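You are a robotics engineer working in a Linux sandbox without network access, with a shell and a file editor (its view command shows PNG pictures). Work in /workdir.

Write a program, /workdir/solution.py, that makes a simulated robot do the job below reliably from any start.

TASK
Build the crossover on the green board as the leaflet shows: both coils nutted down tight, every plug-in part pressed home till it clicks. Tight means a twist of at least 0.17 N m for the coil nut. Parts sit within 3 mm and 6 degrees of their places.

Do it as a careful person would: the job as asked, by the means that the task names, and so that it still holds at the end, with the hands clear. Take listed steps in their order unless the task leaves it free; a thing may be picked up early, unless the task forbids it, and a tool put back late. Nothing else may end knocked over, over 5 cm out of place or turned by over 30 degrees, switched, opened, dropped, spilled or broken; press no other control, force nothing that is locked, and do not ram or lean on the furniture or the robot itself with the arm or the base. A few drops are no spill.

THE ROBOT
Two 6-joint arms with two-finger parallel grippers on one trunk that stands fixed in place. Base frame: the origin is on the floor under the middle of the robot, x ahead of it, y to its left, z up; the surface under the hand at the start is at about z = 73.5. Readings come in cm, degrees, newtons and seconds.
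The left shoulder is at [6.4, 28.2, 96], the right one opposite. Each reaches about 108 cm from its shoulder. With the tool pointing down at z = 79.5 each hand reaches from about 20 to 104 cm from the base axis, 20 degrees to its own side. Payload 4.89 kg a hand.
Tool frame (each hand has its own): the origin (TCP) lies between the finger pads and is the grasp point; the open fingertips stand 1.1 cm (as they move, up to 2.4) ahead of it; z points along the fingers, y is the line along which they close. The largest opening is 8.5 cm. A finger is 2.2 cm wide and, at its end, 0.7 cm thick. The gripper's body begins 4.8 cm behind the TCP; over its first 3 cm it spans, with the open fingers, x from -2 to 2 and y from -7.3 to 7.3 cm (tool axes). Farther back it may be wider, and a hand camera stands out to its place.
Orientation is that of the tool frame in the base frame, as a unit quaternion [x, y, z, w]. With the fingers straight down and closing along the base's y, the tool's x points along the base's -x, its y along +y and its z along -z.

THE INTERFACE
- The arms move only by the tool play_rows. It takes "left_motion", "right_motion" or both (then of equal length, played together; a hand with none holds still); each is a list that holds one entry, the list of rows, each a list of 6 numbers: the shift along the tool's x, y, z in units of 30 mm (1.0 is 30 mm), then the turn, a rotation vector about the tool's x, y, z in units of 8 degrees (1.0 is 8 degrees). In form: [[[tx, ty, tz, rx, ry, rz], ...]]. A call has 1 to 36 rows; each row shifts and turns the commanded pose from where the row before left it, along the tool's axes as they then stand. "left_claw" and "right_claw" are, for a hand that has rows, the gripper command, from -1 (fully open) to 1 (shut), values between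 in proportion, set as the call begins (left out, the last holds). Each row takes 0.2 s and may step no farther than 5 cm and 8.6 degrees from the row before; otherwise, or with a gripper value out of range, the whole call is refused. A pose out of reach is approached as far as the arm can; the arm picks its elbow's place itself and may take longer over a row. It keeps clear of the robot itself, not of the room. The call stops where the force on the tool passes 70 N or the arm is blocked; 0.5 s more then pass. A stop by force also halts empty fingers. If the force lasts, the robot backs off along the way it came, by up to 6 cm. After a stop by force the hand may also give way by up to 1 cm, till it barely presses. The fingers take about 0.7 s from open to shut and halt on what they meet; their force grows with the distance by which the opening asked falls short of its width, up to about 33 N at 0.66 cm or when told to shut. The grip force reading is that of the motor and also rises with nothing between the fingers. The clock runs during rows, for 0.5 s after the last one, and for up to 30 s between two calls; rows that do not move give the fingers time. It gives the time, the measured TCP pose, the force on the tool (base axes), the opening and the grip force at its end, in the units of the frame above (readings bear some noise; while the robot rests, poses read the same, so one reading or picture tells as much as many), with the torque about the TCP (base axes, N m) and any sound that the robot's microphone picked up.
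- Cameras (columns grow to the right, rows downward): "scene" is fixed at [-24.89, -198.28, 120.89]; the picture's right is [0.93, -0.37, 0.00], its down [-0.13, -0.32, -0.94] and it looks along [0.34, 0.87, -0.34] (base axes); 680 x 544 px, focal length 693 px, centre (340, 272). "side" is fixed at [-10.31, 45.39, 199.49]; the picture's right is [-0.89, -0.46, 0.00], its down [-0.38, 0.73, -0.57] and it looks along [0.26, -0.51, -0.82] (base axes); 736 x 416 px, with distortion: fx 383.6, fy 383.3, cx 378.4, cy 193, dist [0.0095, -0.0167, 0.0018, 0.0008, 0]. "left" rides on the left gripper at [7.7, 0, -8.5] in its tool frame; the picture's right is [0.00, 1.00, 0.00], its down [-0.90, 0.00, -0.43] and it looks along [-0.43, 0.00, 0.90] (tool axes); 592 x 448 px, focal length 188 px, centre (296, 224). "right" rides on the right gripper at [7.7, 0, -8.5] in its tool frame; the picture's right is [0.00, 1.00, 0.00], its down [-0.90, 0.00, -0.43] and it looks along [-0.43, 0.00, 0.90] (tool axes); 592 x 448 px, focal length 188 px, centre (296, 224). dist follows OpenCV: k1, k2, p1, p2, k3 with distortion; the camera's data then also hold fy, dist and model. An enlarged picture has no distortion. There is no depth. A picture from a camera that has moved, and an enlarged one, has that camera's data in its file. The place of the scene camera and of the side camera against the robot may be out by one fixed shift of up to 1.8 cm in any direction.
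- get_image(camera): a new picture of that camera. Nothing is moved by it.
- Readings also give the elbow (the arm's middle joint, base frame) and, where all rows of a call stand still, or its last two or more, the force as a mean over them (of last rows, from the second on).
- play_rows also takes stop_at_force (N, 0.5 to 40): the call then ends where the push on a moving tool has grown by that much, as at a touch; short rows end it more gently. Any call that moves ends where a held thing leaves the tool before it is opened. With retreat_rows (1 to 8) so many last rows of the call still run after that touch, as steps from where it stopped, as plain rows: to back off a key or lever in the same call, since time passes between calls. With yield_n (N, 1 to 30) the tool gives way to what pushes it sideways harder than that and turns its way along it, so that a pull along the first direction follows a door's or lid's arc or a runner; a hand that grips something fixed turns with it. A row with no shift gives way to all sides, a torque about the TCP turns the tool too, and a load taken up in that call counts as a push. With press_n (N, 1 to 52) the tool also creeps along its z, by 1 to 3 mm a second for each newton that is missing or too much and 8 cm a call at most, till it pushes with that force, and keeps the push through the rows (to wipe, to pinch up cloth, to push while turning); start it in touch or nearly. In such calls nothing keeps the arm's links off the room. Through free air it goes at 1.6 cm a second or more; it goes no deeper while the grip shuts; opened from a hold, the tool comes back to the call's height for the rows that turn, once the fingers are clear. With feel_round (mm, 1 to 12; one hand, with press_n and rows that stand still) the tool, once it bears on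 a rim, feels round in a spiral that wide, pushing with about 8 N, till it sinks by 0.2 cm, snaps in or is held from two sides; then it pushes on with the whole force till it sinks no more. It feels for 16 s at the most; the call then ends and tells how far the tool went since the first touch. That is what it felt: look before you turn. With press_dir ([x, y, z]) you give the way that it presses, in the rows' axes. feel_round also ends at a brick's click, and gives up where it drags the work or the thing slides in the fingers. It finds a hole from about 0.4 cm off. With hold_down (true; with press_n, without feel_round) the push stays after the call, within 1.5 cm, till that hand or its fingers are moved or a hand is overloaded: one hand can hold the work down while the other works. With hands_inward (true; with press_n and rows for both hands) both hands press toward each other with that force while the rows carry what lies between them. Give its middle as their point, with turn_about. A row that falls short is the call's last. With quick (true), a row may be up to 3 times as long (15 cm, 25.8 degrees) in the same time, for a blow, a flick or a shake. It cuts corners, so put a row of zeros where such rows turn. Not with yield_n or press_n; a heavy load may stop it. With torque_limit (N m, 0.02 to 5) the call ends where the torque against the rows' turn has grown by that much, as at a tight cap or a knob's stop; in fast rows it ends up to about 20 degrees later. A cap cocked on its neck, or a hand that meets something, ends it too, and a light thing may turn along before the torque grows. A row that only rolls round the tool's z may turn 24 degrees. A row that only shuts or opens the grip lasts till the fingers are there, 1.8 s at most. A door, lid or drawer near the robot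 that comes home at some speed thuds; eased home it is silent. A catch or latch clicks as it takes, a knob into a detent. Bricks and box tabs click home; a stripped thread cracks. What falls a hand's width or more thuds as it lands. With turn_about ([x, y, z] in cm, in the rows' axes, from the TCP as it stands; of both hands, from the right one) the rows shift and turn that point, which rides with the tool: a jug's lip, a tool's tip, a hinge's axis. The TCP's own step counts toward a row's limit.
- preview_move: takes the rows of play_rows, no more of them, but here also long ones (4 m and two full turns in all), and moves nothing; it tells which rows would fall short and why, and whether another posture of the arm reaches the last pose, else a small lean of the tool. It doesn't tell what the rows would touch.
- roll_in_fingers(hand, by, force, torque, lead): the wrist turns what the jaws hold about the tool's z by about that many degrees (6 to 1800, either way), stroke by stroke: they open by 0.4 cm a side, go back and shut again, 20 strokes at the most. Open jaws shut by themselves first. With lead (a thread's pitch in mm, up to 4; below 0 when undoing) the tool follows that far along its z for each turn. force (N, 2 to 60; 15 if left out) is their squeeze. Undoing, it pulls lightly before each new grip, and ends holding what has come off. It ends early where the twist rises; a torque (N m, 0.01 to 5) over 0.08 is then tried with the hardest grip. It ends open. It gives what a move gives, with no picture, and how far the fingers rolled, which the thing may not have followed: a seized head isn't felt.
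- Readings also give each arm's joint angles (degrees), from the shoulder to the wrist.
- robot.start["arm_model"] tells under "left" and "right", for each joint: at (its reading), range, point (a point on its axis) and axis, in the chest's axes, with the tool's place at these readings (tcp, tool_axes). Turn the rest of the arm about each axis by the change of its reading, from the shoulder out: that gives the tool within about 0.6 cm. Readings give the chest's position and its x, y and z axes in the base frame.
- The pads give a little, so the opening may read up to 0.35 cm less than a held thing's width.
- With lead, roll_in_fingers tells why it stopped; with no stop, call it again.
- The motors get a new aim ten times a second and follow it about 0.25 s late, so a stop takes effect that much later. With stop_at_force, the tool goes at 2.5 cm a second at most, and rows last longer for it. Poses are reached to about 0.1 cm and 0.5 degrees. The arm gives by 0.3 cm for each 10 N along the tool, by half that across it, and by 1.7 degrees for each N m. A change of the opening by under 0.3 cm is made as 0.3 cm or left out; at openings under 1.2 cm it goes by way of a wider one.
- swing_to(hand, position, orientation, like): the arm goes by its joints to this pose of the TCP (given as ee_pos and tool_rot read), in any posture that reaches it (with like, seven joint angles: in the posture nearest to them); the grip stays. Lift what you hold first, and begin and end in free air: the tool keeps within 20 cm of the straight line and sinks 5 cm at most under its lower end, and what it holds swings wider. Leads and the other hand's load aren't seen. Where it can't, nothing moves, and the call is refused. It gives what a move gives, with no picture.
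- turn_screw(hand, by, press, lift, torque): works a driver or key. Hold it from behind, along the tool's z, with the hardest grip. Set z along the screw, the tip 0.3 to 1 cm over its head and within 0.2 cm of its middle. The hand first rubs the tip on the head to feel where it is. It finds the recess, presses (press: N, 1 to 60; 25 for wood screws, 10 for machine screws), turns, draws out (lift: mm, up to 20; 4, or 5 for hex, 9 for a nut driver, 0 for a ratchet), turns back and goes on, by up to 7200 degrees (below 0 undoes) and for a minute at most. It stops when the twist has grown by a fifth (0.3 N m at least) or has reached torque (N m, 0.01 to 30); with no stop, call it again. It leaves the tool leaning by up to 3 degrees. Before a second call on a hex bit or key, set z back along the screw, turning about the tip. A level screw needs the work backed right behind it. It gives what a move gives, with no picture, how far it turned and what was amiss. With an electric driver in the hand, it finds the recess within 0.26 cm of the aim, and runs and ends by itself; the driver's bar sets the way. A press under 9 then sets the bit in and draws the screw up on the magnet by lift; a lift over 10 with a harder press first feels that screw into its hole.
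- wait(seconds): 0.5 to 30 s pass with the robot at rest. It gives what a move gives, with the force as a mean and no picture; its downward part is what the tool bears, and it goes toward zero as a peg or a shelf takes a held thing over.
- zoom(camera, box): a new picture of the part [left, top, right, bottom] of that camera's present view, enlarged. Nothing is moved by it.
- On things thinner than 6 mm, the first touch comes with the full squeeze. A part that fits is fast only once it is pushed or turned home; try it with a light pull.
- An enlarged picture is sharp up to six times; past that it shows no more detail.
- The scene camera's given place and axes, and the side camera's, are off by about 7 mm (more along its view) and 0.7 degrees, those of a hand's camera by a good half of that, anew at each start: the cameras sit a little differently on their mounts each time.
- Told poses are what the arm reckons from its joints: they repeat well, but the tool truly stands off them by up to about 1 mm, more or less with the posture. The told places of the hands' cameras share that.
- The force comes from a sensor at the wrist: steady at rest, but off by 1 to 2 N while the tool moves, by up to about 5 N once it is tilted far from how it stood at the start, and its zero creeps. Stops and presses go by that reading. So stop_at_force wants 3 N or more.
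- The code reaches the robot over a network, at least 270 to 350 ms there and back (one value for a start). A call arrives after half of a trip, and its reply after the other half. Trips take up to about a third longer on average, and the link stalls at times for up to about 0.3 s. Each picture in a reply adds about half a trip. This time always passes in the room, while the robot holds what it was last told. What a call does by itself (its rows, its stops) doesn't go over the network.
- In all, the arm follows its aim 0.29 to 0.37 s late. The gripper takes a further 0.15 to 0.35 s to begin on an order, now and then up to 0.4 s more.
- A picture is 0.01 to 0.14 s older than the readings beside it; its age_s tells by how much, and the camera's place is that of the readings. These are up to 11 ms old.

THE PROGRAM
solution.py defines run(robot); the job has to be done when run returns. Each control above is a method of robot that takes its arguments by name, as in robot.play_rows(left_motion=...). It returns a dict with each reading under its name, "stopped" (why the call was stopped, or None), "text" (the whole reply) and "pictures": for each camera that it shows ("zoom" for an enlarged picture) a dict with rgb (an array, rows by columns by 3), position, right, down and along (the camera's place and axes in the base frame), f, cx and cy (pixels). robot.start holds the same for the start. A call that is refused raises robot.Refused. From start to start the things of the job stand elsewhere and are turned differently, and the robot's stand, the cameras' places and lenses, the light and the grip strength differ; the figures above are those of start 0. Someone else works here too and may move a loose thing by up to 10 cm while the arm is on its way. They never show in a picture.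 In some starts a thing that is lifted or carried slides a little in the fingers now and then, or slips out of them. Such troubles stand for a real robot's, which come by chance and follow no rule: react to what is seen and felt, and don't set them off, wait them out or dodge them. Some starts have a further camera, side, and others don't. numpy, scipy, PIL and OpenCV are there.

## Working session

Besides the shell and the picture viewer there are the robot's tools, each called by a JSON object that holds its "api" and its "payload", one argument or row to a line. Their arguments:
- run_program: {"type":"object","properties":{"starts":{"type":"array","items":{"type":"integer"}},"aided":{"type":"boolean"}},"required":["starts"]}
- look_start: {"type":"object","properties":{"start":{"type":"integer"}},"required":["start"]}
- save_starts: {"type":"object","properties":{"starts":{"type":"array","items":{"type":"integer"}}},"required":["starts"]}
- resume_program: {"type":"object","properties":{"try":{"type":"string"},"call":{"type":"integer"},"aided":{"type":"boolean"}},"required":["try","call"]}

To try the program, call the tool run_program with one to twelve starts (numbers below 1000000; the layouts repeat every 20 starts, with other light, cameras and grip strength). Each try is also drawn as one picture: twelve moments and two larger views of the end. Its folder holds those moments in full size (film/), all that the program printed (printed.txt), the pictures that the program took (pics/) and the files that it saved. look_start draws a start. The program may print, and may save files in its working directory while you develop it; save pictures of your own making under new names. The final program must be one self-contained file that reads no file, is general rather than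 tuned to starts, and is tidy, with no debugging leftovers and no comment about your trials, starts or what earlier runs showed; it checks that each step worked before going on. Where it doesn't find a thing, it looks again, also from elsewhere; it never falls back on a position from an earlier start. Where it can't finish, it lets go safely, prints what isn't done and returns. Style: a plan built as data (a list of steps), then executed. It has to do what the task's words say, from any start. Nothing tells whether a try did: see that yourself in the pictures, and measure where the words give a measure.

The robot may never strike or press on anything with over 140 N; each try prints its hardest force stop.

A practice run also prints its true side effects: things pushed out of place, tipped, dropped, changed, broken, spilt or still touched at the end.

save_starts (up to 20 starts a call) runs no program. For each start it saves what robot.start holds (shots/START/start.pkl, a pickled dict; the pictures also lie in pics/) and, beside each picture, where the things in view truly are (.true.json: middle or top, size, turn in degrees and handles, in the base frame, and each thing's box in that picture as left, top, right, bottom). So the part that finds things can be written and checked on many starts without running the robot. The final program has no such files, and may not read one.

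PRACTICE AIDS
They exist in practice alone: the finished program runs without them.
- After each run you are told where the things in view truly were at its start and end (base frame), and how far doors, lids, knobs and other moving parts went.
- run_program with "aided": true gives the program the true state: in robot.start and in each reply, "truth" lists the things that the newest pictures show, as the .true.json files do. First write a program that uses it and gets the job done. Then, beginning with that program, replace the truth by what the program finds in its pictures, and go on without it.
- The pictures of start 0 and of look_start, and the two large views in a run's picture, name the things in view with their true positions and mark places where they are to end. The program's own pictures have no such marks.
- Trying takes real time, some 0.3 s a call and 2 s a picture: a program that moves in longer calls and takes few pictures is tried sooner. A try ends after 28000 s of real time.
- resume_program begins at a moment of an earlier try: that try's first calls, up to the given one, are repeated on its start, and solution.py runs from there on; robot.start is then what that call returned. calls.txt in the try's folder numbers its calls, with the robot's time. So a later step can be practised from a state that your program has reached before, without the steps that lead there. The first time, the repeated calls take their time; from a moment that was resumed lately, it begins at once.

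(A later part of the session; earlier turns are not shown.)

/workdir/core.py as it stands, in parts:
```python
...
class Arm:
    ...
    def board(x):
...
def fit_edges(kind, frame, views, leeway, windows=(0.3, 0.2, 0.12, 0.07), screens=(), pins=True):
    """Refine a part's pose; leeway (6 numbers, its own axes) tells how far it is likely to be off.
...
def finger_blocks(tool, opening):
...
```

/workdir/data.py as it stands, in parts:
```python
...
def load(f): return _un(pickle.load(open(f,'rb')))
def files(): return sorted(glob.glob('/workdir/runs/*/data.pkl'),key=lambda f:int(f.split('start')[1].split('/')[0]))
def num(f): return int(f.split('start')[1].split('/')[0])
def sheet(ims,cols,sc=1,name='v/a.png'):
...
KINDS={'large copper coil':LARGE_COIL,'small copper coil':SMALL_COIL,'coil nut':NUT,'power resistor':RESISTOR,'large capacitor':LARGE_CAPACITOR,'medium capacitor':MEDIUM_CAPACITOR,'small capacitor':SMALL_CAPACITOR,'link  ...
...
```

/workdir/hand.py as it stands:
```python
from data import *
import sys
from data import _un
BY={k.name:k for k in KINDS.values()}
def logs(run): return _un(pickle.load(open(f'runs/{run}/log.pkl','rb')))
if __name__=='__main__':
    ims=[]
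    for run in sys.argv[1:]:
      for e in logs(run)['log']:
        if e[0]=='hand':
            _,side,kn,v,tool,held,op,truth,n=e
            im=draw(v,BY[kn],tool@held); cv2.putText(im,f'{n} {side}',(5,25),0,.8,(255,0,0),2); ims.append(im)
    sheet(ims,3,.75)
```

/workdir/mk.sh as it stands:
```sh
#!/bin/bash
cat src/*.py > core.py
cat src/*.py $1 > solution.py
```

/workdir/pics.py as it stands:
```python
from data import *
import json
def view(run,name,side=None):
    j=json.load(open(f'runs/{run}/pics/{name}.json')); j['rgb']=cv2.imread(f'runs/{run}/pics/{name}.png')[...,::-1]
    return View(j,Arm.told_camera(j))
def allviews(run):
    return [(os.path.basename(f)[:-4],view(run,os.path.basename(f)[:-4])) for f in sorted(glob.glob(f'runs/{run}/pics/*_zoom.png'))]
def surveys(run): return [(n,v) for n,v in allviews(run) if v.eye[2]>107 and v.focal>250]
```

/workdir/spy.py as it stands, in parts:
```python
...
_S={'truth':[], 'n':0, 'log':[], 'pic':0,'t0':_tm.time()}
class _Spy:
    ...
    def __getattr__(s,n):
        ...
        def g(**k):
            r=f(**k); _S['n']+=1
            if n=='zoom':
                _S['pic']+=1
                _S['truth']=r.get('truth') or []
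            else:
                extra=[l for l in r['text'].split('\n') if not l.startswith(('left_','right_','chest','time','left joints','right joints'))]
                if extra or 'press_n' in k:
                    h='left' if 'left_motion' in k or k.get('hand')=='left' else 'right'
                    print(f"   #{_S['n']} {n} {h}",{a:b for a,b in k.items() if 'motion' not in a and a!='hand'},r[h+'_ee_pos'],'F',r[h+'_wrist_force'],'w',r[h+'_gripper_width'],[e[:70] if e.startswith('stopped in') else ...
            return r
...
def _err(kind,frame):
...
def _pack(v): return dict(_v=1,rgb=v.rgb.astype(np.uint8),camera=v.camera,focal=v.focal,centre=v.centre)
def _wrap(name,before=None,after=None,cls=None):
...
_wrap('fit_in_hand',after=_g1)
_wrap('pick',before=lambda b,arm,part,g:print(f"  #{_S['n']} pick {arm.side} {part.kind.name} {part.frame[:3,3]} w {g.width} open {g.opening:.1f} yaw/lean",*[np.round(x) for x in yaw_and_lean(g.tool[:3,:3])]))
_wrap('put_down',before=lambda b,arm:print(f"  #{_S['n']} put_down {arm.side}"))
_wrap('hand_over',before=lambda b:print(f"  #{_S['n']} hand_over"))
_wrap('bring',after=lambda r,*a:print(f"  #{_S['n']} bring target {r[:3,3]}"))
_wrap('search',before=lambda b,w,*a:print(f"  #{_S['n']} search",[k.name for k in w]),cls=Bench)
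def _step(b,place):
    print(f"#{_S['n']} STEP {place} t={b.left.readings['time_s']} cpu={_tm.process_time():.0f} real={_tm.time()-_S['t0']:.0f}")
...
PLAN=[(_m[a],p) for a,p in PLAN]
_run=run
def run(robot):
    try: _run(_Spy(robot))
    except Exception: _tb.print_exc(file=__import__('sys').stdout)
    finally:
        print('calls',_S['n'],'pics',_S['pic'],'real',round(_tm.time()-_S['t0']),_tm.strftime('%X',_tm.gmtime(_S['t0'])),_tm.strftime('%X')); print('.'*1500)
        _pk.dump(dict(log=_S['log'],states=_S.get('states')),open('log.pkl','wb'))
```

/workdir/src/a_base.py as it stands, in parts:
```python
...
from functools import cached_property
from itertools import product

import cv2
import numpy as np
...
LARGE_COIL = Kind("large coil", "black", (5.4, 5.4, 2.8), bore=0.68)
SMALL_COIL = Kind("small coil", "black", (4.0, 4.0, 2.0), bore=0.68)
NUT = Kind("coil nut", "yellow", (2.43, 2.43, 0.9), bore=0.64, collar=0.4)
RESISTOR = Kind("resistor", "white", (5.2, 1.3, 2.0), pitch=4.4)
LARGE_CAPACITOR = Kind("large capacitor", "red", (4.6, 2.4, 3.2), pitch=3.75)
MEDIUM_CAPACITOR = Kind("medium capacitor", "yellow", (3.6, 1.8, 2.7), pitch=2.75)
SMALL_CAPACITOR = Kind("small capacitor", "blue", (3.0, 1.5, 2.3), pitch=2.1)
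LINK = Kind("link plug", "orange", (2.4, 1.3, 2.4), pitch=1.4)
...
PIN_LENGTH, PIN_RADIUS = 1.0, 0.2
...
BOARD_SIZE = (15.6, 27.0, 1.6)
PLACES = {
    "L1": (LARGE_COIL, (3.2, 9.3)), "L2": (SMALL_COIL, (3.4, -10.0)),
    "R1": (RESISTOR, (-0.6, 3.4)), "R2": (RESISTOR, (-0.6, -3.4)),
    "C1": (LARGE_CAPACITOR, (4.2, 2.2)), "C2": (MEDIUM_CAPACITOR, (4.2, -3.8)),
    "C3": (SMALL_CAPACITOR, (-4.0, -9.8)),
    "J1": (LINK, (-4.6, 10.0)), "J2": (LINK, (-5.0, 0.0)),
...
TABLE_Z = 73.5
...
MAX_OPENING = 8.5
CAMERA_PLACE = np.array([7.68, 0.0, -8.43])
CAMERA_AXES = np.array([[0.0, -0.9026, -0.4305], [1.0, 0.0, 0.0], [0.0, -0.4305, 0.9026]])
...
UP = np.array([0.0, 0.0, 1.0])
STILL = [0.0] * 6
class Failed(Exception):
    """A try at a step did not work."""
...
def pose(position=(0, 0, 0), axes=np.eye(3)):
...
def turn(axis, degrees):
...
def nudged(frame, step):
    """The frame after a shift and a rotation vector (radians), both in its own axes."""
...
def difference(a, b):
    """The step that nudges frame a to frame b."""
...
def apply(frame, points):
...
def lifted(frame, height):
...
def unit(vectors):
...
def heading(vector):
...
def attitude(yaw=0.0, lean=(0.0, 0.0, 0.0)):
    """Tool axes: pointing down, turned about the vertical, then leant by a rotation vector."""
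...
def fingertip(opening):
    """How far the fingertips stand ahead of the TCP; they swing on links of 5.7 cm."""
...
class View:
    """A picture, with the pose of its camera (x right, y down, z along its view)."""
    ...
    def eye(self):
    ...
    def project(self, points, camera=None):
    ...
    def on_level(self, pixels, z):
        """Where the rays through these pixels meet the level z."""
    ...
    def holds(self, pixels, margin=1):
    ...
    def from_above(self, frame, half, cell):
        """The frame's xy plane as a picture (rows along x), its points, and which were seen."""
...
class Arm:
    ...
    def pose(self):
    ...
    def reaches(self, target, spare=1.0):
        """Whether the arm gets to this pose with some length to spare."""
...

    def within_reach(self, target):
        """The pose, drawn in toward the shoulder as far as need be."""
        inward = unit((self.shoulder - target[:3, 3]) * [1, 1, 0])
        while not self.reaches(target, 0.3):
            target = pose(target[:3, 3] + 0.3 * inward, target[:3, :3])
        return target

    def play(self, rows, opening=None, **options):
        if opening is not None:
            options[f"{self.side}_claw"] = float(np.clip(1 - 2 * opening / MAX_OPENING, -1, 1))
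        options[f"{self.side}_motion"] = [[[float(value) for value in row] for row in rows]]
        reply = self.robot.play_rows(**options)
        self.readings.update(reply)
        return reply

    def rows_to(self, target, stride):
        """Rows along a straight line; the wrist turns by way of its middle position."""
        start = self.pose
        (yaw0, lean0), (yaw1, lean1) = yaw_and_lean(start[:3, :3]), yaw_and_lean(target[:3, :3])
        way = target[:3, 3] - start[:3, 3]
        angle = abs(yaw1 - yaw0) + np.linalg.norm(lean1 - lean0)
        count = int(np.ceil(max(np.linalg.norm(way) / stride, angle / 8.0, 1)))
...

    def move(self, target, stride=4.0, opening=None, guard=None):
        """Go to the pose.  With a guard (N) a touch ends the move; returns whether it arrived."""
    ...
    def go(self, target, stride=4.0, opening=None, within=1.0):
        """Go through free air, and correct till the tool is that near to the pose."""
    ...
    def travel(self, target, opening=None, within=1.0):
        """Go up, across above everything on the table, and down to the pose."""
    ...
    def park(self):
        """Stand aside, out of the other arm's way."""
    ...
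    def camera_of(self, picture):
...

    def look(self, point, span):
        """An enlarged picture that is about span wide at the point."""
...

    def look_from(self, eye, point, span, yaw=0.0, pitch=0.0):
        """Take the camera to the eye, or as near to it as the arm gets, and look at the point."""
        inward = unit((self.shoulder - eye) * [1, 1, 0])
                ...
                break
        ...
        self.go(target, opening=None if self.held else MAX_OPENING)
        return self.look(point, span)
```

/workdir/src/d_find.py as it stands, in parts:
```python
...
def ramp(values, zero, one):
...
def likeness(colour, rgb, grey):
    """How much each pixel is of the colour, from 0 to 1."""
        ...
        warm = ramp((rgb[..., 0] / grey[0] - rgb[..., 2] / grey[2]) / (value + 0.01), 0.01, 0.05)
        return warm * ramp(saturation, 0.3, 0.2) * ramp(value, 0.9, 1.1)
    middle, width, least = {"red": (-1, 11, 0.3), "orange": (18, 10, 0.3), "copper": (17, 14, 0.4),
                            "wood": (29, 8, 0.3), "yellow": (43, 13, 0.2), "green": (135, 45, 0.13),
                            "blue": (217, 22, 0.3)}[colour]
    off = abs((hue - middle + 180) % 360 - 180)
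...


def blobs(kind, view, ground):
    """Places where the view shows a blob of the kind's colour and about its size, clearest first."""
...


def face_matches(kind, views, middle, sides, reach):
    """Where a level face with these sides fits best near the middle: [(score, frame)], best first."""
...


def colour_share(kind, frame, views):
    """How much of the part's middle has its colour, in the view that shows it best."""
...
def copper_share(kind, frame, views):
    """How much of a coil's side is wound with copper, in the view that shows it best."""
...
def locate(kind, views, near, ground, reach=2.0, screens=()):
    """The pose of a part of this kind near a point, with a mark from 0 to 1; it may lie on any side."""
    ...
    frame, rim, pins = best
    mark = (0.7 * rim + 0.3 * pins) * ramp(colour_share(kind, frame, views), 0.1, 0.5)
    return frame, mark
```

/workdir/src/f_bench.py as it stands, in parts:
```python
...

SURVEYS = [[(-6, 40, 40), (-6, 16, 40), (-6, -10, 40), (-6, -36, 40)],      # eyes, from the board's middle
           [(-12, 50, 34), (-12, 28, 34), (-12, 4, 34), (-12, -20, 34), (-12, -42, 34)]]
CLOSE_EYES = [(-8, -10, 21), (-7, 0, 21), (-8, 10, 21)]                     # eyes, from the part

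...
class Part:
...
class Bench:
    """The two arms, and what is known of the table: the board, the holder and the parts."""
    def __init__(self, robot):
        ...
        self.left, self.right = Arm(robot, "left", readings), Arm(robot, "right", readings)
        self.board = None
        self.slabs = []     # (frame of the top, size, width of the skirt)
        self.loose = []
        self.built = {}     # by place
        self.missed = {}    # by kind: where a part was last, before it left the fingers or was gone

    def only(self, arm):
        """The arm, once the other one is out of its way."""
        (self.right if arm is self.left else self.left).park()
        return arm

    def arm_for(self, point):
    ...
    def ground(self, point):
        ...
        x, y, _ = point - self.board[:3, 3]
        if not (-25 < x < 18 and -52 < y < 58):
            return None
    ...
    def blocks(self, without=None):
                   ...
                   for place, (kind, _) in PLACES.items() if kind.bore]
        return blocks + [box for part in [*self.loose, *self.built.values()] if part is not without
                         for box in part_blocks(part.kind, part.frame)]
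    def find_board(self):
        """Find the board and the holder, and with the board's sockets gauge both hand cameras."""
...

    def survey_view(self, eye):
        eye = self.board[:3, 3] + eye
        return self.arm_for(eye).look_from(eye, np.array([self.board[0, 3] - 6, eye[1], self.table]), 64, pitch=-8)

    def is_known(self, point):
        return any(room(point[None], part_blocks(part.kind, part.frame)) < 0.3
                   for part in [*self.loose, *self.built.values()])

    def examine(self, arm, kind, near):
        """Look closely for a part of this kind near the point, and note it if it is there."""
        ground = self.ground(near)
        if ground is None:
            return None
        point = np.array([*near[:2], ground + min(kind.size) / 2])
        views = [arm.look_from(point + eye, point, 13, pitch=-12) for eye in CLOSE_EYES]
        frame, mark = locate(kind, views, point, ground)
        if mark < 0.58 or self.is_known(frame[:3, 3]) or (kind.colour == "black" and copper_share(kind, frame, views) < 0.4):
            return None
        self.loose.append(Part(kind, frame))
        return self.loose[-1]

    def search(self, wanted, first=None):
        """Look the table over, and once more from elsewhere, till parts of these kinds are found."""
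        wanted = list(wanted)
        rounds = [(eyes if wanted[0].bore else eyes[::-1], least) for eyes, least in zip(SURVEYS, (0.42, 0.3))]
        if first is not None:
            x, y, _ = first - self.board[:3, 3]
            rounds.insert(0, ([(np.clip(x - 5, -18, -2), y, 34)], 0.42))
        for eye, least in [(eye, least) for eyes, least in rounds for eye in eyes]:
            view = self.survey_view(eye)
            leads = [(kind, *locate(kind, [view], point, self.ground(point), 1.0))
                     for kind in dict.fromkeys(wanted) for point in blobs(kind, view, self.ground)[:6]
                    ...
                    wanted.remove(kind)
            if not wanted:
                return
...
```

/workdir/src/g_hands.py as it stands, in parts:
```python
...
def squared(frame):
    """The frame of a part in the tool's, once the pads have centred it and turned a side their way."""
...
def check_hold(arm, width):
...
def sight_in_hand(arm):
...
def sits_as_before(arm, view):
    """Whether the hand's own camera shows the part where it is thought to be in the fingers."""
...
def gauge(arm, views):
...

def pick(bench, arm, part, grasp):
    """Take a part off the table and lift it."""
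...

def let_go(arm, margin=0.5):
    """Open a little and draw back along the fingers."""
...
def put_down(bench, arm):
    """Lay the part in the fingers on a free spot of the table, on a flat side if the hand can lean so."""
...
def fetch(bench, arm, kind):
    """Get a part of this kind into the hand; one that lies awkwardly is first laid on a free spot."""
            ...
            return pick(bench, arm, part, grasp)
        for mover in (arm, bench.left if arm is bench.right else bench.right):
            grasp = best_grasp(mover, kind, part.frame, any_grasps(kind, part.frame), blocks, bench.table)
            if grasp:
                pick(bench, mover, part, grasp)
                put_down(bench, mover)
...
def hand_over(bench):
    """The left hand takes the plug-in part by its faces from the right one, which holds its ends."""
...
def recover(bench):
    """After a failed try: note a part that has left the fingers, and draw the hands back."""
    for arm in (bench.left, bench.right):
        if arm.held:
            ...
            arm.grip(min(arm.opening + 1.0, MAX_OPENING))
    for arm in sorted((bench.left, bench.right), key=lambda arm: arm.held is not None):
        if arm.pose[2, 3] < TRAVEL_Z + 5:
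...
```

```bash
cd /workdir && python3 - <<'E'
s=open('src/d_find.py').read()
a=s.index("def blobs("); b=s.index("def face_matches")
s=s[:a]+'''def blobs(kind, view, allowed):
    """Allowed places where the view shows a blob of the kind's colour and about its size.

    Blobs that stand alone come first, then the clearest ones at the edge of a wide patch of that colour.
    """
    cell = 0.2
    middle = view.on_level(np.array(view.rgb.shape[1::-1]) / 2, TABLE_Z)
    rgb, points, seen = view.from_above(pose(middle + UP * min(kind.size)), (34, 42), cell)
    match = likeness(kind.colour, cv2.GaussianBlur(rgb, (0, 0), 0.8), view.grey) * seen
    radius = np.sqrt(np.prod(sorted(kind.size)[1:])) / 2 / cell
    labels, _ = ndimage.label(ndimage.binary_opening(match > 0.5, iterations=2))
    wide = (labels > 0) & (np.bincount(labels.ravel())[labels] > 20 * radius ** 2)
    found = []
    for layer, most in ((match * ~ndimage.binary_dilation(wide, iterations=3), 5), (match, 2)):
        strength = ndimage.gaussian_filter(layer, 0.6 * radius) - 0.8 * ndimage.gaussian_filter(layer, 1.8 * radius)
        peaks = (strength == ndimage.maximum_filter(strength, int(2 * radius))) & (strength > 0.13)
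        found += [point for point in points[peaks][np.argsort(-strength[peaks])]
                  if allowed(point) and all(np.linalg.norm(point - other) > 1.0 for other in found)][:most]
    return found


'''+s[b:]
open('src/d_find.py','w').write(s)
E
./mk.sh /dev/null; cat > t5.py <<'E'
from pics import *
from hand import logs
import time,collections,sys
from multiprocessing import Pool
np.set_printoptions(precision=2,suppress=True,linewidth=170)
def cases():
    for f in files():
        d=load(f); B=d['board']['right'][:3,3]
        for s,v in d['survey']: yield f'd{num(f)}',B,v,[t for t in d['truth'] if t['name'] in KINDS]
    for run in sys.argv[1:]:
        sts=logs(run)['states']; st=list(sts.values())[0]; n=int(run.split('start')[1])%20
        T=[t for t in json.load(open(f'shots/{n}/pics/000_right.true.json'))['things'] if t['name'] in KINDS]
        for name,v in surveys(run)[:7]:
            i=int(v.eye[1]<st['board'][1,3]+3); v.camera[:3,3]-=st['ts'][i]; v.camera=nudged(v.camera,st['me'][i])
            yield run+name,st['board'][:3,3],v,T
def work(c):
    name,B,v,T=c; out=[]
    ok=lambda p:-25<p[0]-B[0]<18 and -52<p[1]-B[1]<58 and abs(p[1]-v.eye[1])<17
    for kn,k in KINDS.items():
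        ts=[np.array(t['centre']) for t in T if t['name']==kn]
        vis=[t for t in ts if abs(t[1]-v.eye[1])<15.5 and v.holds(v.project(t+np.array([[-2.5,0,1],[2.5,0,1]]))).all()]
        if bool(k.bore)!=(v.eye[1]>B[1]+3) and not vis: continue
        L=[(i,*locate(k,[v],p,73.5,1.0)) for i,p in enumerate(blobs(k,v,ok))]
        for t in vis:
            m=max([(round(float(m),2),i) for i,F,m in L if np.linalg.norm(F[:2,3]-t[:2])<1.8],default=(0,-1)); out.append(('true',kn,m,name,(t-B)[:2].round().tolist()))
        out+=[('false',kn,(round(float(m),2),i),name,(F[:2,3]-B[:2]).round().tolist()) for i,F,m in L if all(np.linalg.norm(F[:2,3]-t[:2])>1.8 for t in ts)]
    return out
if __name__=='__main__':
    t0=time.time()
    with Pool(2) as p: R=[x for o in p.map(work,list(cases())) for x in o]
    for kn in KINDS:
        g=sorted(x[2:] for x in R if x[:2]==('true',kn)); b=sorted(x[2:] for x in R if x[:2]==('false',kn))[::-1]
        print(kn,len(g),g[:3],'maxrank',max(x[0][1] for x in g),'\n     false',len(b),sum(x[0][0]>.42 for x in b),b[:3])
    print(time.time()-t0)
E
OMP_NUM_THREADS=1 python3 t5.py 009_start0 010_start2 011_start3
```

```text
large copper coil 11 [((0.68, 0), 'd2', [6.0, 39.0]), ((0.69, 0), '011_start3088_zoom', [-12.0, 17.0]), ((0.7, 0), 'd13', [2.0, 23.0])] maxrank 0 
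     false 46 0 [((0.33, 1), 'd0', [19.0, -2.0]), ((0.29, 4), 'd13', [3.0, 9.0]), ((0.27, 1), 'd2', [8.0, -4.0])]
small copper coil 15 [((0.69, 0), '011_start3090_zoom', [-10.0, 35.0]), ((0.71, 0), 'd13', [14.0, 1.0]), ((0.71, 1), 'd13', [14.0, 1.0])] maxrank 1 
     false 75 2 [((0.64, 1), '009_start0141_zoom', [-7.0, 54.0]), ((0.48, 2), '009_start0132_zoom', [-8.0, 54.0]), ((0.26, 2), 'd13', [0.0, 15.0])]
coil nut 21 [((0.44, 1), 'd16', [14.0, 13.0]), ((0.47, 0), '011_start3088_zoom', [7.0, 31.0]), ((0.48, 1), 'd13', [-6.0, 20.0])] maxrank 2 
     false 38 0 [((0.24, 1), 'd1', [-24.0, 33.0]), ((0.23, 2), 'd1', [-24.0, 17.0]), ((0.23, 1), 'd0', [-24.0, 27.0])]
power resistor 26 [((0, -1), '010_start2306_zoom', [-2.0, -17.0]), ((0, -1), '011_start3053_zoom', [10.0, -35.0]), ((0.11, 0), '011_start3101_zoom', [10.0, -35.0])] maxrank 1 
     false 144 12 [((0.62, 1), '010_start2306_zoom', [-24.0, -26.0]), ((0.55, 0), '010_start2306_zoom', [-0.0, -3.0]), ((0.54, 5), '009_start0051_zoom', [16.0, -43.0])]
large capacitor 15 [((0, -1), '010_start2306_zoom', [-15.0, -17.0]), ((0.57, 0), 'd0', [9.0, -16.0]), ((0.65, 0), 'd13', [-14.0, -1.0])] maxrank 0 
     false 1 1 [((0.7, 0), '010_start2306_zoom', [4.0, 2.0])]
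medium capacitor 10 [((0, -1), '010_start2306_zoom', [-16.0, -7.0]), ((0.49, 0), '011_start3048_zoom', [-2.0, -18.0]), ((0.59, 0), '011_start3063_zoom', [-2.0, -18.0])] maxrank 0 
     false 80 10 [((0.74, 0), '010_start2306_zoom', [4.0, -4.0]), ((0.55, 5), 'd0', [-24.0, -18.0]), ((0.53, 2), 'd0', [-24.0, -2.0])]
small capacitor 10 [((0, -1), '010_start2306_zoom', [-18.0, -25.0]), ((0.55, 0), 'd15', [1.0, -17.0]), ((0.56, 0), 'd0', [-15.0, -18.0])] maxrank 0 
     false 1 1 [((0.6, 0), '010_start2306_zoom', [-4.0, -10.0])]
link plug 27 [((0, -1), '010_start2306_zoom', [10.0, -5.0]), ((0.54, 1), '011_start3048_zoom', [-11.0, -21.0]), ((0.58, 1), '011_start3063_zoom', [-11.0, -21.0])] maxrank 1 
     false 81 6 [((0.81, 0), '010_start2306_zoom', [-16.0, -14.0]), ((0.58, 2), 'd0', [7.0, -15.0]), ((0.52, 2), 'd15', [-9.0, -22.0])]
131.6718864440918
```

```bash
cd /workdir && cat > t7.py <<'E'
import sys; sys.argv=['x','009_start0','011_start3']
from t5 import *
ims=[]
for name,B,v,T in cases():
    for t in T:
        if t['name']=='power resistor':
            c=np.array(t['centre'])+[0,0,.6]
            if abs(c[1]-v.eye[1])<17 and v.holds(v.project(c),10):
                rgb,P,_=v.from_above(pose(c),(5,5),.1)
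                inner=np.median(rgb[42:59,42:59].reshape(-1,3),0); ring=np.median(np.concatenate([rgb[0],rgb[-1],rgb[:,0],rgb[:,-1]]),0)
                r=inner/v.grey; q=ring/v.grey
                print(name,v.grey,inner,'val',r.max().round(2),'warm',((r[0]-r[2])/r.max()).round(3),'| ring',q.max().round(2),((q[0]-q[2])/q.max()).round(3)); ims.append(rgb)
sheet(ims,9,1.3)
E
python3 t7.py
```

```text
d0 [175. 191. 186.] [254.63 254.75 254.53] val 1.46 warm 0.06 | ring 1.28 0.018
d0 [148. 164. 168.] [228.56 238.81 233.  ] val 1.54 warm 0.102 | ring 1.06 0.013
d0 [170. 185. 190.] [238.   248.94 246.28] val 1.4 warm 0.074 | ring 1.14 0.028
d1 [149. 153. 155.] [212.95 210.06 201.54] val 1.43 warm 0.09 | ring 1.11 -0.003
d1 [203. 215. 227.] [254.63 254.61 254.53] val 1.25 warm 0.106 | ring 1.0 0.004
d1 [203. 215. 227.] [254.38 254.34 254.38] val 1.25 warm 0.106 | ring 1.03 0.323
d1 [200. 211. 223.] [244.51 245.51 237.62] val 1.22 warm 0.128 | ring 0.91 0.442
d2 [170. 180. 185.] [236.94 239.56 233.07] val 1.39 warm 0.096 | ring 0.99 0.25
d2 [187. 197. 203.] [238.73 241.76 234.51] val 1.28 warm 0.095 | ring 0.87 0.404
d2 [187. 197. 203.] [243.16 247.3  244.41] val 1.3 warm 0.074 | ring 1.15 -0.011
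d9 [146. 149. 138.] [220.33 212.89 189.35] val 1.51 warm 0.091 | ring 1.02 0.007
d9 [162. 161. 150.] [221.66 214.52 194.06] val 1.37 warm 0.054 | ring 1.08 -0.012
d13 [187. 179. 169.] [249.69 233.35 212.44] val 1.34 warm 0.059 | ring 1.16 0.087
d15 [129. 143. 151.] [249.4  252.88 253.18] val 1.93 warm 0.133 | ring 1.32 0.026
d15 [135. 147. 152.] [217.27 219.41 215.02] val 1.61 warm 0.121 | ring 0.9 0.019
d15 [129. 137. 144.] [206.97 208.73 205.63] val 1.6 warm 0.11 | ring 1.17 -0.005
d16 [138. 154. 158.] [225.49 236.09 234.42] val 1.63 warm 0.092 | ring 1.1 0.014
d16 [138. 154. 158.] [228.78 239.21 238.29] val 1.66 warm 0.09 | ring 1.12 0.167
d16 [154. 168. 176.] [231.1  241.33 239.45] val 1.5 warm 0.093 | ring 0.93 0.448
009_start0048_zoom [138. 152. 156.] [228.   237.52 231.  ] val 1.65 warm 0.104 | ring 1.09 0.007
009_start0051_zoom [168. 182. 186.] [237.82 248.44 245.5 ] val 1.42 warm 0.068 | ring 1.13 -0.001
009_start0053_zoom [182. 197. 201.] [254.65 254.86 254.59] val 1.4 warm 0.095 | ring 1.13 -0.003
009_start0091_zoom [144. 159. 163.] [237.88 247.91 240.97] val 1.65 warm 0.105 | ring 1.11 0.009
011_start3051_zoom [180. 187. 178.] [245.75 246.09 226.34] val 1.37 warm 0.069 | ring 1.16 0.097
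011_start3053_zoom [197. 204. 193.] [254.38 254.39 253.88] val 1.32 warm -0.018 | ring 1.19 0.113
011_start3101_zoom [203. 212. 202.] [254.3  254.47 249.2 ] val 1.25 warm 0.015 | ring 1.13 0.131
```

View /workdir/v/a.png

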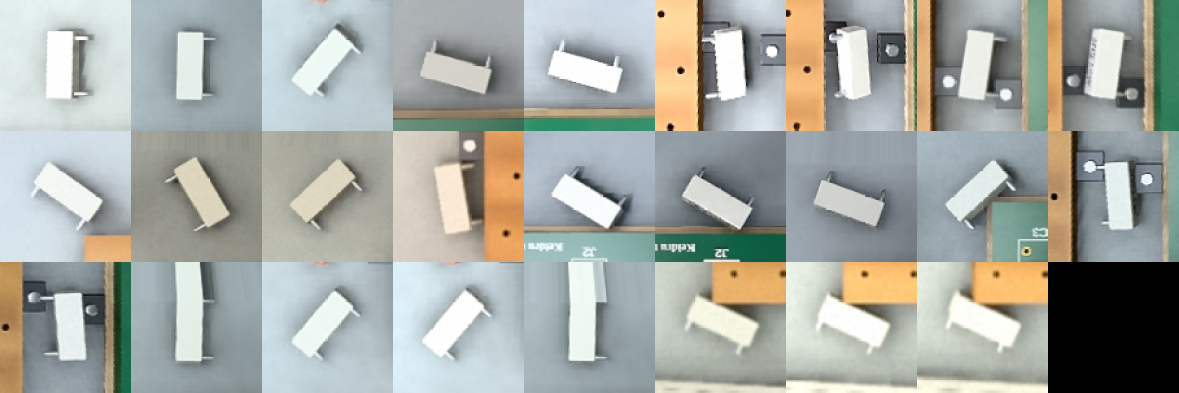

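```bash
cd /workdir && cat > sub.py <<'E'
def sub(f,a,b):
    f='/workdir/src/'+f if not f.startswith('/') else f
    s=open(f).read(); assert s.count(a)==1,(f,a,s.count(a)); open(f,'w').write(s.replace(a,b))
def between(f,a,b,new):
    f='/workdir/src/'+f if not f.startswith('/') else f
    s=open(f).read(); i=s.index(a); j=s.index(b,i) if b else len(s); open(f,'w').write(s[:i]+new+s[j:])
E
python3 - <<'E'
from sub import *
sub('d_find.py','''        return warm * ramp(saturation, 0.3, 0.2) * ramp(value, 0.9, 1.1)
''','''        return np.maximum(warm * ramp(saturation, 0.3, 0.2) * ramp(value, 0.95, 1.15), ramp(rgb.min(-1), 240, 249))
''')
sub('d_find.py','''"yellow": (43, 13, 0.2), "green": (135, 45, 0.13),
                            "blue": (217, 22, 0.3)}''','''"yellow": (43, 13, 0.33), "brass": (43, 13, 0.22),
                            "green": (135, 45, 0.13), "blue": (217, 22, 0.3)}''')
sub('a_base.py','"coil nut", "yellow"','"coil nut", "brass"')
sub('f_bench.py','-25 < x < 18 and -52 < y < 58','-23 < x < 17.5 and -49 < y < 57')
E
./mk.sh /dev/null; sed -i 's/-25<p\[0\]-B\[0\]<18 and -52<p\[1\]-B\[1\]<58/-23<p[0]-B[0]<17.5 and -49<p[1]-B[1]<57/; s/surveys(run)\[:7\]/surveys(run)[:4 if "010" in run else 7]/' t5.py;  OMP_NUM_THREADS=1 python3 t5.py 009_start0 010_start2 011_start3; cat t4.py
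```

```text
large copper coil 11 [((0.68, 0), 'd2', [6.0, 39.0]), ((0.69, 0), '011_start3088_zoom', [-12.0, 17.0]), ((0.7, 0), 'd13', [2.0, 23.0])] maxrank 0 
     false 38 0 [((0.29, 4), 'd13', [3.0, 9.0]), ((0.27, 1), 'd2', [8.0, -4.0]), ((0.22, 1), 'd13', [14.0, 2.0])]
small copper coil 15 [((0.69, 0), '011_start3090_zoom', [-10.0, 35.0]), ((0.71, 0), 'd13', [14.0, 1.0]), ((0.71, 1), 'd13', [14.0, 1.0])] maxrank 1 
     false 67 2 [((0.64, 1), '009_start0141_zoom', [-7.0, 54.0]), ((0.48, 2), '009_start0132_zoom', [-8.0, 54.0]), ((0.26, 2), 'd13', [0.0, 15.0])]
coil nut 21 [((0.44, 1), 'd16', [14.0, 13.0]), ((0.47, 0), '011_start3088_zoom', [7.0, 31.0]), ((0.48, 1), 'd13', [-6.0, 20.0])] maxrank 2 
     false 26 0 [((0.2, 3), 'd16', [-5.0, 10.0]), ((0.18, 0), 'd16', [-15.0, 5.0]), ((0.17, 2), 'd2', [-17.0, -6.0])]
power resistor 25 [((0.55, 1), 'd16', [1.0, -18.0]), ((0.63, 0), 'd9', [-15.0, -41.0]), ((0.64, 0), '009_start0053_zoom', [5.0, -41.0])] maxrank 1 
     false 121 9 [((0.59, 6), '011_start3053_zoom', [16.0, -33.0]), ((0.51, 0), 'd1', [16.0, -7.0]), ((0.49, 2), '009_start0051_zoom', [17.0, -43.0])]
large capacitor 14 [((0.57, 0), 'd0', [9.0, -16.0]), ((0.65, 0), 'd13', [-14.0, -1.0]), ((0.67, 0), 'd9', [0.0, -41.0])] maxrank 0 
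     false 0 0 []
medium capacitor 9 [((0.49, 0), '011_start3048_zoom', [-2.0, -18.0]), ((0.59, 0), '011_start3063_zoom', [-2.0, -18.0]), ((0.66, 0), 'd13', [10.0, -12.0])] maxrank 0 
     false 26 1 [((0.46, 5), '011_start3053_zoom', [2.0, -35.0]), ((0.39, 0), '011_start3053_zoom', [6.0, -34.0]), ((0.34, 2), 'd1', [-8.0, -22.0])]
small capacitor 9 [((0.55, 0), 'd15', [1.0, -17.0]), ((0.56, 0), 'd0', [-15.0, -18.0]), ((0.62, 0), 'd9', [0.0, -17.0])] maxrank 0 
     false 0 0 []
link plug 26 [((0.54, 1), '011_start3048_zoom', [-11.0, -21.0]), ((0.58, 1), '011_start3063_zoom', [-11.0, -21.0]), ((0.64, 0), 'd0', [-15.0, -33.0])] maxrank 1 
     false 74 5 [((0.58, 2), 'd0', [7.0, -15.0]), ((0.52, 2), 'd15', [-9.0, -22.0]), ((0.44, 0), 'd16', [-9.0, -22.0])]
108.09318780899048
from data import *
import time,collections
fits=pickle.load(open('fits.pkl','rb')); rng=np.random.default_rng(0)
ms=collections.defaultdict(list); t0=time.time(); n=0
for f in files():
    d=load(f)
    for i,(t,p,vs) in enumerate(d['close']):
        k=KINDS[t['name']]; T=fits[(num(f),i)]
        F,m=locate(k,vs,p+rng.uniform(-1,1,3),73.5); n+=1
        e=np.linalg.norm(F[:3,3]-T[:3,3]); a=np.degrees(np.arccos(np.clip(F[:3,2]@T[:3,2],-1,1)))
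        ms[k.name].append(m)
        if 'coil'==k.name[-4:]: ms['copper'].append(copper_share(k,F,vs))
        if e>.08 or a>3 or m<.65: print(num(f),i,k.name,round(e,2),round(a,1),round(m,2))
print((time.time()-t0)/n,n,{k:round(min(v),2) for k,v in ms.items()})
```

```bash
cd /workdir && python3 - <<'E'
from sub import *
between('a_base.py','    def within_reach(','    def rows_to(','''    def within_reach(self, target):
        """The pose, drawn in toward the shoulder as far as need be."""
        inward = unit((self.shoulder - target[:3, 3]) * [1, 1, 0])
        nearer = (pose(target[:3, 3] + shift * inward, target[:3, :3]) for shift in np.arange(0, 30, 0.3))
        return next((option for option in nearer if self.reaches(option, 0.3)), target)

    def call(self, control, **arguments):
        try:
            reply = control(**arguments)
        except self.robot.Refused as refusal:
            raise Failed(f"a call was refused: {refusal}") from refusal
        self.readings.update(reply)
        return reply

    def play(self, rows, opening=None, **options):
        if opening is not None:
            options[f"{self.side}_claw"] = float(np.clip(1 - 2 * opening / MAX_OPENING, -1, 1))
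        options[f"{self.side}_motion"] = [[[float(value) for value in row] for row in rows]]
        return self.call(self.robot.play_rows, **options)

''')
between('a_base.py','    def look(self','    def look_from','''    def look(self, points, span):
        """An enlarged picture that takes in the point or points and is at least about span wide there."""
        camera = nudged(self.pose @ pose(CAMERA_PLACE, CAMERA_AXES), self.mount_error)
        whole = View(self.lens, camera)
        full = np.array(whole.rgb.shape[1::-1], float)
        points = np.atleast_2d(points)
        pixels = whole.project(points)
        depth = max((points.mean(0) - whole.eye) @ camera[:3, 2], 1.0)
        size = full * np.clip(max(span * whole.focal / depth / full[0], *np.ptp(pixels, axis=0) / full), 1 / 6, 0.98)
        corner = np.clip((pixels.min(0) + pixels.max(0) - size) / 2, 0, full - size)
        box = [float(value) for value in np.r_[corner, corner + size]]
        picture = self.call(self.robot.zoom, camera=self.side, box=box)["pictures"]["zoom"]
        return View(picture, self.camera_of(picture))

''')
sub('a_base.py','def look_from(self, eye, point, span,','def look_from(self, eye, points, span,')
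sub('a_base.py','and look at the point."""','and look at the points."""')
sub('a_base.py','return self.look(point, span)','return self.look(points, span)')
sub('a_base.py','from itertools import product\n','from itertools import product\nfrom typing import Callable\n')

between('f_bench.py','SURVEYS =','CLOSE_EYES','''SURVEYS = [[(-11, 40, 38), (-11, 16, 38), (-11, -10, 38), (-11, -35, 38)],      # eyes, from the board's middle
           [(-7, 50, 33), (-7, 28, 33), (-7, 4, 33), (-7, -20, 33), (-7, -41, 33)]]
''')
sub('f_bench.py','(-8, 10, 21)]                     #','(-8, 10, 21)]                         #')
sub('f_bench.py','''        self.board = None
''','''        self.arms = (self.left, self.right)
        self.board = None
''')
sub('f_bench.py','self.built = {}     # by place','self.built = []')
sub('f_bench.py','''    def only(self, arm):
        """The arm, once the other one is out of its way."""
        (self.right if arm is self.left else self.left).park()
''','''    def other(self, arm):
        return self.right if arm is self.left else self.left

    def only(self, arm):
        """The arm, once the other one is out of its way."""
        self.other(arm).park()
''')
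sub('f_bench.py','''in [*self.loose, *self.built.values()] if part''','in self.loose + self.built if part')
between('f_bench.py','    def survey_view','    def search','''    def survey_view(self, eye):
        strip = self.board[:3, 3] + [(x, eye[1], -BOARD_SIZE[2]) for x in (-25, 19)]
        eye = self.board[:3, 3] + eye
        return self.arm_for(eye).look_from(eye, strip, 45)

    def is_known(self, kind, point):
        return any(part.kind is kind and np.linalg.norm((part.frame[:3, 3] - point)[:2]) < 1.2
                   for part in self.loose + self.built)

    def examine(self, arm, kind, near):
        """Look closely for a part of this kind near the point, and note it if it is there."""
        ground = self.ground(near)
        if ground is None:
            return False
        point = np.array([*near[:2], ground + min(kind.size) / 2])
        views = [arm.look_from(point + eye, point, 13, pitch=-12) for eye in CLOSE_EYES]
        perched = any(np.linalg.norm(part.frame[:3, 3] - point) < 6 for part in self.built)
        for rise in (0.0, 1.4, 2.8) if perched else (0.0,):
            frame, mark = locate(kind, views, point, ground + rise)
            if mark > 0.58 and not self.is_known(kind, frame[:3, 3]):
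                self.loose.append(Part(kind, frame))
                return True
        return False

''')
sub('f_bench.py','''[(np.clip(x - 5, -18, -2), y, 34)]''','''[(np.clip(x - 5, -14, -6), y, 33)]''')
between('f_bench.py','            leads = [','            if not wanted:','''
            def allowed(point):
                return abs(point[1] - view.eye[1]) < 17 and self.ground(point) is not None

            leads = [(kind, *locate(kind, [view], point, self.ground(point), 1.0))
                     for kind in dict.fromkeys(wanted) for point in blobs(kind, view, allowed)]
            for kind, frame, mark in sorted(leads, key=lambda lead: -lead[2]):
                if (mark > least and kind in wanted and not self.is_known(kind, frame[:3, 3])
                        and self.examine(self.arm_for(view.eye), kind, frame[:3, 3])):
                    wanted.remove(kind)
''')
sub('d_find.py','''    mark = (0.7 * rim + 0.3 * pins) * ramp(colour_share(kind, frame, views), 0.1, 0.5)
    return frame, mark''','''    mark = (0.7 * rim + 0.3 * pins) * ramp(colour_share(kind, frame, views), 0.1, 0.5)
    if kind.colour == "black" and len(views) > 1:
        mark *= ramp(copper_share(kind, frame, views), 0.1, 0.4)
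    return frame, mark''')

between('g_hands.py','def pick(','def let_go','''def pick(bench, arm, part, grasp, gently=False):
    """Take a part off the table and lift it."""
    kind = part.kind
    bench.only(arm).travel(grasp.tool @ pose(-4.5 * UP), grasp.opening, within=0.3)
    view = arm.look(part.frame[:3, 3], 10)
    frame, rim, _ = fit_edges(kind, part.frame, [view], [0.15] * 3 + [0.02] * 3, screens=finger_blocks(arm.pose, arm.opening))
    bench.loose.remove(part)
    bench.missed[kind] = part.frame[:3, 3]
    shift = pose((frame[:3, 3] - part.frame[:3, 3]) * [1, 1, 0])
    if rim < 0.45 or np.linalg.norm(shift[:3, 3]) > 0.3:
        raise Failed(f"the {kind.name} is no longer where it was seen")
    target = shift @ grasp.tool
    arm.go(target @ pose(-2.8 * UP), within=0.12)
    if not arm.move(target, stride=0.5, guard=4) and np.linalg.norm(difference(arm.pose, target)[:3]) > 0.25:
        raise Failed(f"the fingers met something on their way to the {kind.name}")
    arm.grip(grasp.width - 0.35 if gently else 0)
    check_hold(arm, grasp.width)
    arm.held = Part(kind, squared(np.linalg.inv(arm.pose) @ shift @ part.frame))
    del bench.missed[kind]
    arm.go(arm.pose @ pose(-2.5 * UP), stride=1.0)
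    arm.rise()
    check_hold(arm, grasp.width)


''')
sub('g_hands.py','(arm, bench.left if arm is bench.right else bench.right)','(arm, bench.other(arm))')
sub('g_hands.py','pick(bench, mover, part, grasp)','pick(bench, mover, part, grasp, gently=True)')
sub('g_hands.py','    for arm in (bench.left, bench.right):','    for arm in bench.arms:')
sub('g_hands.py','sorted((bench.left, bench.right), key','sorted(bench.arms, key')
E
cat > src/h_steps.py <<'E'


# ---------------------------------------------------------------- the steps

NUT_TORQUE = 0.26       # N m; the job asks for 0.17 at least
THREAD_PITCH = 1.0      # mm
STUD_SPARE = 0.76       # how far a stud stands out of its coil
PLUG_FORCES = (24, 32)  # N
TRIES = 8


@dataclass(frozen=True)
class Step:
    """One part and its place.  put brings it there and tells whether it is fast; else fasten makes it so."""
    kind: Kind
    place: str
    put: Callable
    fasten: Callable = None

    def seat(self, bench):
        """The part's frame when it is home."""
        under = PLACES[self.place][0].size[2] if self.kind is NUT else 0.0
        return bench.seat(self.place, under + self.kind.collar + self.kind.size[2] / 2)

    def tool(self, bench, opening, depth):
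        """The left tool's pose with the fingertips that far below the top of the part when it is home."""
        seat = self.seat(bench)
        yaw = 0.0 if self.kind.bore else heading(seat[:3, 0]) % 180 - 180
        return pose(seat[:3, 3] + (self.kind.size[2] / 2 - depth + fingertip(opening)) * UP, attitude(yaw))


def seated_tool(bench, step):
    """The left tool's pose that puts the part, as it sits in the fingers, into its seat."""
    held, seat, axes = bench.left.held.frame, step.seat(bench), step.tool(bench, 0, 0)[:3, :3]
    if step.kind.bore:
        bore = axes @ held[:3, 2]
        axes = Rotation.from_rotvec(np.cross(bore * np.sign(bore[2]), UP)).as_matrix() @ axes
        return pose(seat[:3, 3] - axes @ held[:3, 3], axes)
    tools = [seat @ pose(axes=turn("z", way)) @ np.linalg.inv(held) for way in (0, 180)]
    return max(tools, key=lambda tool: tool[:3, 0] @ axes[:, 0])


def lower_in(bench, step, travel, again):
    """Carry the part in the left hand over its place and lower it till it touches.

    It has that far to travel from where it first meets its stud or sockets.  Returns how far is left.
    """
    arm = bench.only(bench.left)
    arm.travel(lifted(seated_tool(bench, step), travel + 1.5), within=0.3)
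    view = sight_in_hand(arm)
    if again or not sits_as_before(arm, view):
        part = apply(arm.pose, arm.held.frame[:3, 3])
        gauge(arm, [view, bench.right.look_from(part + [-17, -20, 18], part, 12, yaw=50, pitch=-25)])
        bench.right.park()
    target = seated_tool(bench, step)
    arm.go(lifted(target, travel + 0.4), stride=0.5, within=0.08)
    arm.move(lifted(target, -0.2), stride=0.25 if travel > 2 else 0.15, guard=4.5)
    return arm.pose[2, 3] - target[2, 3]


def stands_proud(bench, step):
    """How far the part stands above its seat, as the left camera sees it; None if it is not at its place."""
    arm, kind, seat = bench.only(bench.left), step.kind, step.seat(bench)
    if np.linalg.norm(arm.pose[:3, 3] - seat[:3, 3]) > 8:
        arm.travel(step.tool(bench, 4.0, -4.0), kind.size[1] + 1.2)
    views = [arm.look(seat[:3, 3], 9)]
    frame, rim, _ = max((fit_edges(kind, lifted(seat, rise), views, [0.06, 0.06, 0.4, 0.02, 0.03, 0.01],
                                   screens=finger_blocks(arm.pose, arm.opening), pins=bool(kind.bore))
                         for rise in (0.0, 0.45, 0.9)), key=lambda fit: fit[1])
    there = rim > 0.45 and colour_share(kind, frame, views) > 0.4
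    return frame[2, 3] - seat[2, 3] if there else None


def set_coil(bench, step):
    arm = bench.left
    again = arm.held is not None
    if not again:
        fetch(bench, arm, step.kind)
    if lower_in(bench, step, step.kind.size[2] + STUD_SPARE, again) > 0.5:
        raise Failed("it did not go onto its stud")
    let_go(arm)
    return True


def start_nut(bench, step):
    arm = bench.left
    again = arm.held is not None
    if not again:
        fetch(bench, arm, NUT)
    if lower_in(bench, step, STUD_SPARE, again) > STUD_SPARE + 0.3:
        raise Failed("it did not go onto its stud")
    arm.grip(NUT.size[0] + 1.0)
    arm.held = None
    return False


def tighten_nut(bench, step):
    """Run the nut down its stud, two turns at a time, till it bears on the coil with the full twist."""
    arm, tight = bench.left, False
    for _ in range(7):
        proud = stands_proud(bench, step)
        if proud is None:
            raise Failed("it is not on its stud")
        if tight and proud < 0.3:
            return arm.go(lifted(arm.pose, 4.0), stride=1.5)
        grip = step.tool(bench, NUT.size[0], 0.95 - np.clip(proud, 0.0, 0.7))
        arm.go(grip, stride=1.0, opening=NUT.size[0] + 1.0, within=0.08)
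        way = -0.5 if tight else 1.0     # a nut that binds early is backed off to find its thread
        reply = arm.call(arm.robot.roll_in_fingers, hand=arm.side, by=720 * way, force=20, torque=NUT_TORQUE,
                         lead=THREAD_PITCH * np.sign(way))
        tight = way > 0 and "torque asked for" in (reply["stopped"] or "")
        if arm.opening < NUT.size[0] + 0.5:
            arm.grip(NUT.size[0] + 1.0)
    raise Failed("it does not come tight")


def clicks(reply):
    return any(sound in reply["text"] for sound in ("snap", "click"))


def plug_in(bench, step):
    arm = bench.left
    again = arm.held is not None
    if not again:
        if not bench.right.held:
            fetch(bench, bench.right, step.kind)
        hand_over(bench)
    left_to_go = lower_in(bench, step, PIN_LENGTH, again)
    touch = arm.pose[2, 3]
    home = clicks(arm.readings)
    if left_to_go > 0.7:
        home = clicks(arm.play([STILL] * 8, press_n=PLUG_FORCES[0], feel_round=4))
        if not home and left_to_go - (touch - arm.pose[2, 3]) > 0.6:
            raise Failed("its pins did not find their sockets")
    home = home or any(clicks(arm.play([STILL] * 8, press_n=force)) for force in PLUG_FORCES)
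    let_go(arm)
    return home


def press_home(bench, step):
    """Press on the top of a part that stands in its sockets, with the shut fingers."""
    arm = bench.only(bench.left)
    if stands_proud(bench, step) is None:
        raise Failed("it is not in its sockets")
    top = step.tool(bench, 0, 0)
    arm.go(lifted(top, PIN_LENGTH + 1.0), opening=0, within=0.1)
    arm.move(lifted(top, -0.1), stride=0.2, guard=4)
    arm.play([STILL] * 8, press_n=PLUG_FORCES[-1])
    arm.go(lifted(top, 3.0), stride=1.5)
    arm.grip(step.kind.size[1] + 1.2)


PLAN = [
    Step(LARGE_COIL, "L1", set_coil),
    Step(SMALL_COIL, "L2", set_coil),
    Step(NUT, "L1", start_nut, tighten_nut),
    Step(NUT, "L2", start_nut, tighten_nut),
    Step(RESISTOR, "R1", plug_in, press_home),
    Step(RESISTOR, "R2", plug_in, press_home),
    Step(SMALL_CAPACITOR, "C3", plug_in, press_home),
    Step(MEDIUM_CAPACITOR, "C2", plug_in, press_home),
    Step(LARGE_CAPACITOR, "C1", plug_in, press_home),
    Step(LINK, "J1", plug_in, press_home),
    Step(LINK, "J2", plug_in, press_home),
]


def try_step(bench, step, attempt):
    if attempt % 3 == 2:
        lay_down_all(bench)
    there = attempt > 0 and not any(arm.held for arm in bench.arms) and stands_proud(bench, step) is not None
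    if (there or not step.put(bench, step)) and step.fasten:
        step.fasten(bench, step)
    proud = stands_proud(bench, step)
    if proud is None or proud > 0.3:
        raise Failed("it is not seen in its seat")
    bench.built.append(Part(step.kind, step.seat(bench)))
    bench.missed.pop(step.kind, None)


def carry_out(bench, step):
    for attempt in range(TRIES):
        try:
            return try_step(bench, step, attempt)
        except Failed as trouble:
            print(f"The {step.kind.name} for {step.place}: {trouble}.")
            recover(bench)
    raise Failed(f"{TRIES} tries at one step failed")


def lay_down_all(bench):
    for arm in bench.arms:
        if arm.held:
            put_down(bench, arm)


def run(robot):
    bench = Bench(robot)
    steps = list(PLAN)
    try:
        bench.find_board()
        bench.search([step.kind for step in reversed(steps)])
        while steps:
            carry_out(bench, steps[0])
            steps.pop(0)
    except Failed as trouble:
        print(f"Giving up: {trouble}.")
    for action in (lambda: lay_down_all(bench), bench.right.park, bench.left.park):
        try:
            action()
        except Failed as trouble:
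            print(f"While clearing the hands: {trouble}.")
    print("Not done: " + ", ".join(f"{step.kind.name} on {step.place}" for step in steps) if steps else "All done.")
E
python3 - <<'E'
from sub import *
f='/workdir/spy.py'
sub(f,'''_wrap('bring',after=lambda r,*a:print(f"  #{_S['n']} bring target {r[:3,3]}"))''','''_wrap('lower_in',after=lambda r,*a:print(f"  #{_S['n']} lower_in left {r:.2f}"))
def _sp(r,b,step):
    print(f"  #{_S['n']} proud {r if r is None else round(r,2)}",_err(step.kind,step.seat(b)))
    _S['log'].append(('proud',step.kind.name,_S['lastview'],step.seat(b),b.left.pose,b.left.opening,r,_S['truth']))
_wrap('stands_proud',after=_sp)
_wrap('look',after=lambda r,*a,**k:_S.update(lastview=_pack(r)),cls=Arm)''')
sub(f,"before=lambda b,arm,part,g:","before=lambda b,arm,part,g,**k:")
between(f,'def _step','_run=run','''def _step(b,step,attempt):
    print(f"#{_S['n']} STEP {step.kind.name} {step.place} try {attempt} t={_S['t']} cpu={_tm.process_time():.0f} real={_tm.time()-_S['t0']:.0f}")
    _S.setdefault('states',{})[_S['n']]=dict(board=b.board,slabs=b.slabs,loose=[(p.kind.name,p.frame) for p in b.loose],built=[(p.kind.name,p.frame) for p in b.built],me=[a.mount_error for a in (b.left,b.right)],ts=[a.told_shift for a in (b.left,b.right)])
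_wrap('try_step',before=_step)
''')
sub(f,"r=f(**k); _S['n']+=1","r=f(**k); _S['n']+=1; _S['t']=r.get('time_s',_S.get('t'))\n            if _S['n']<4: print(n,list(r))")
sub(f,"; print('.'*1500)","")
E
./mk.sh spy.py && python3 -c "import solution"
```

```text
(no output)
```

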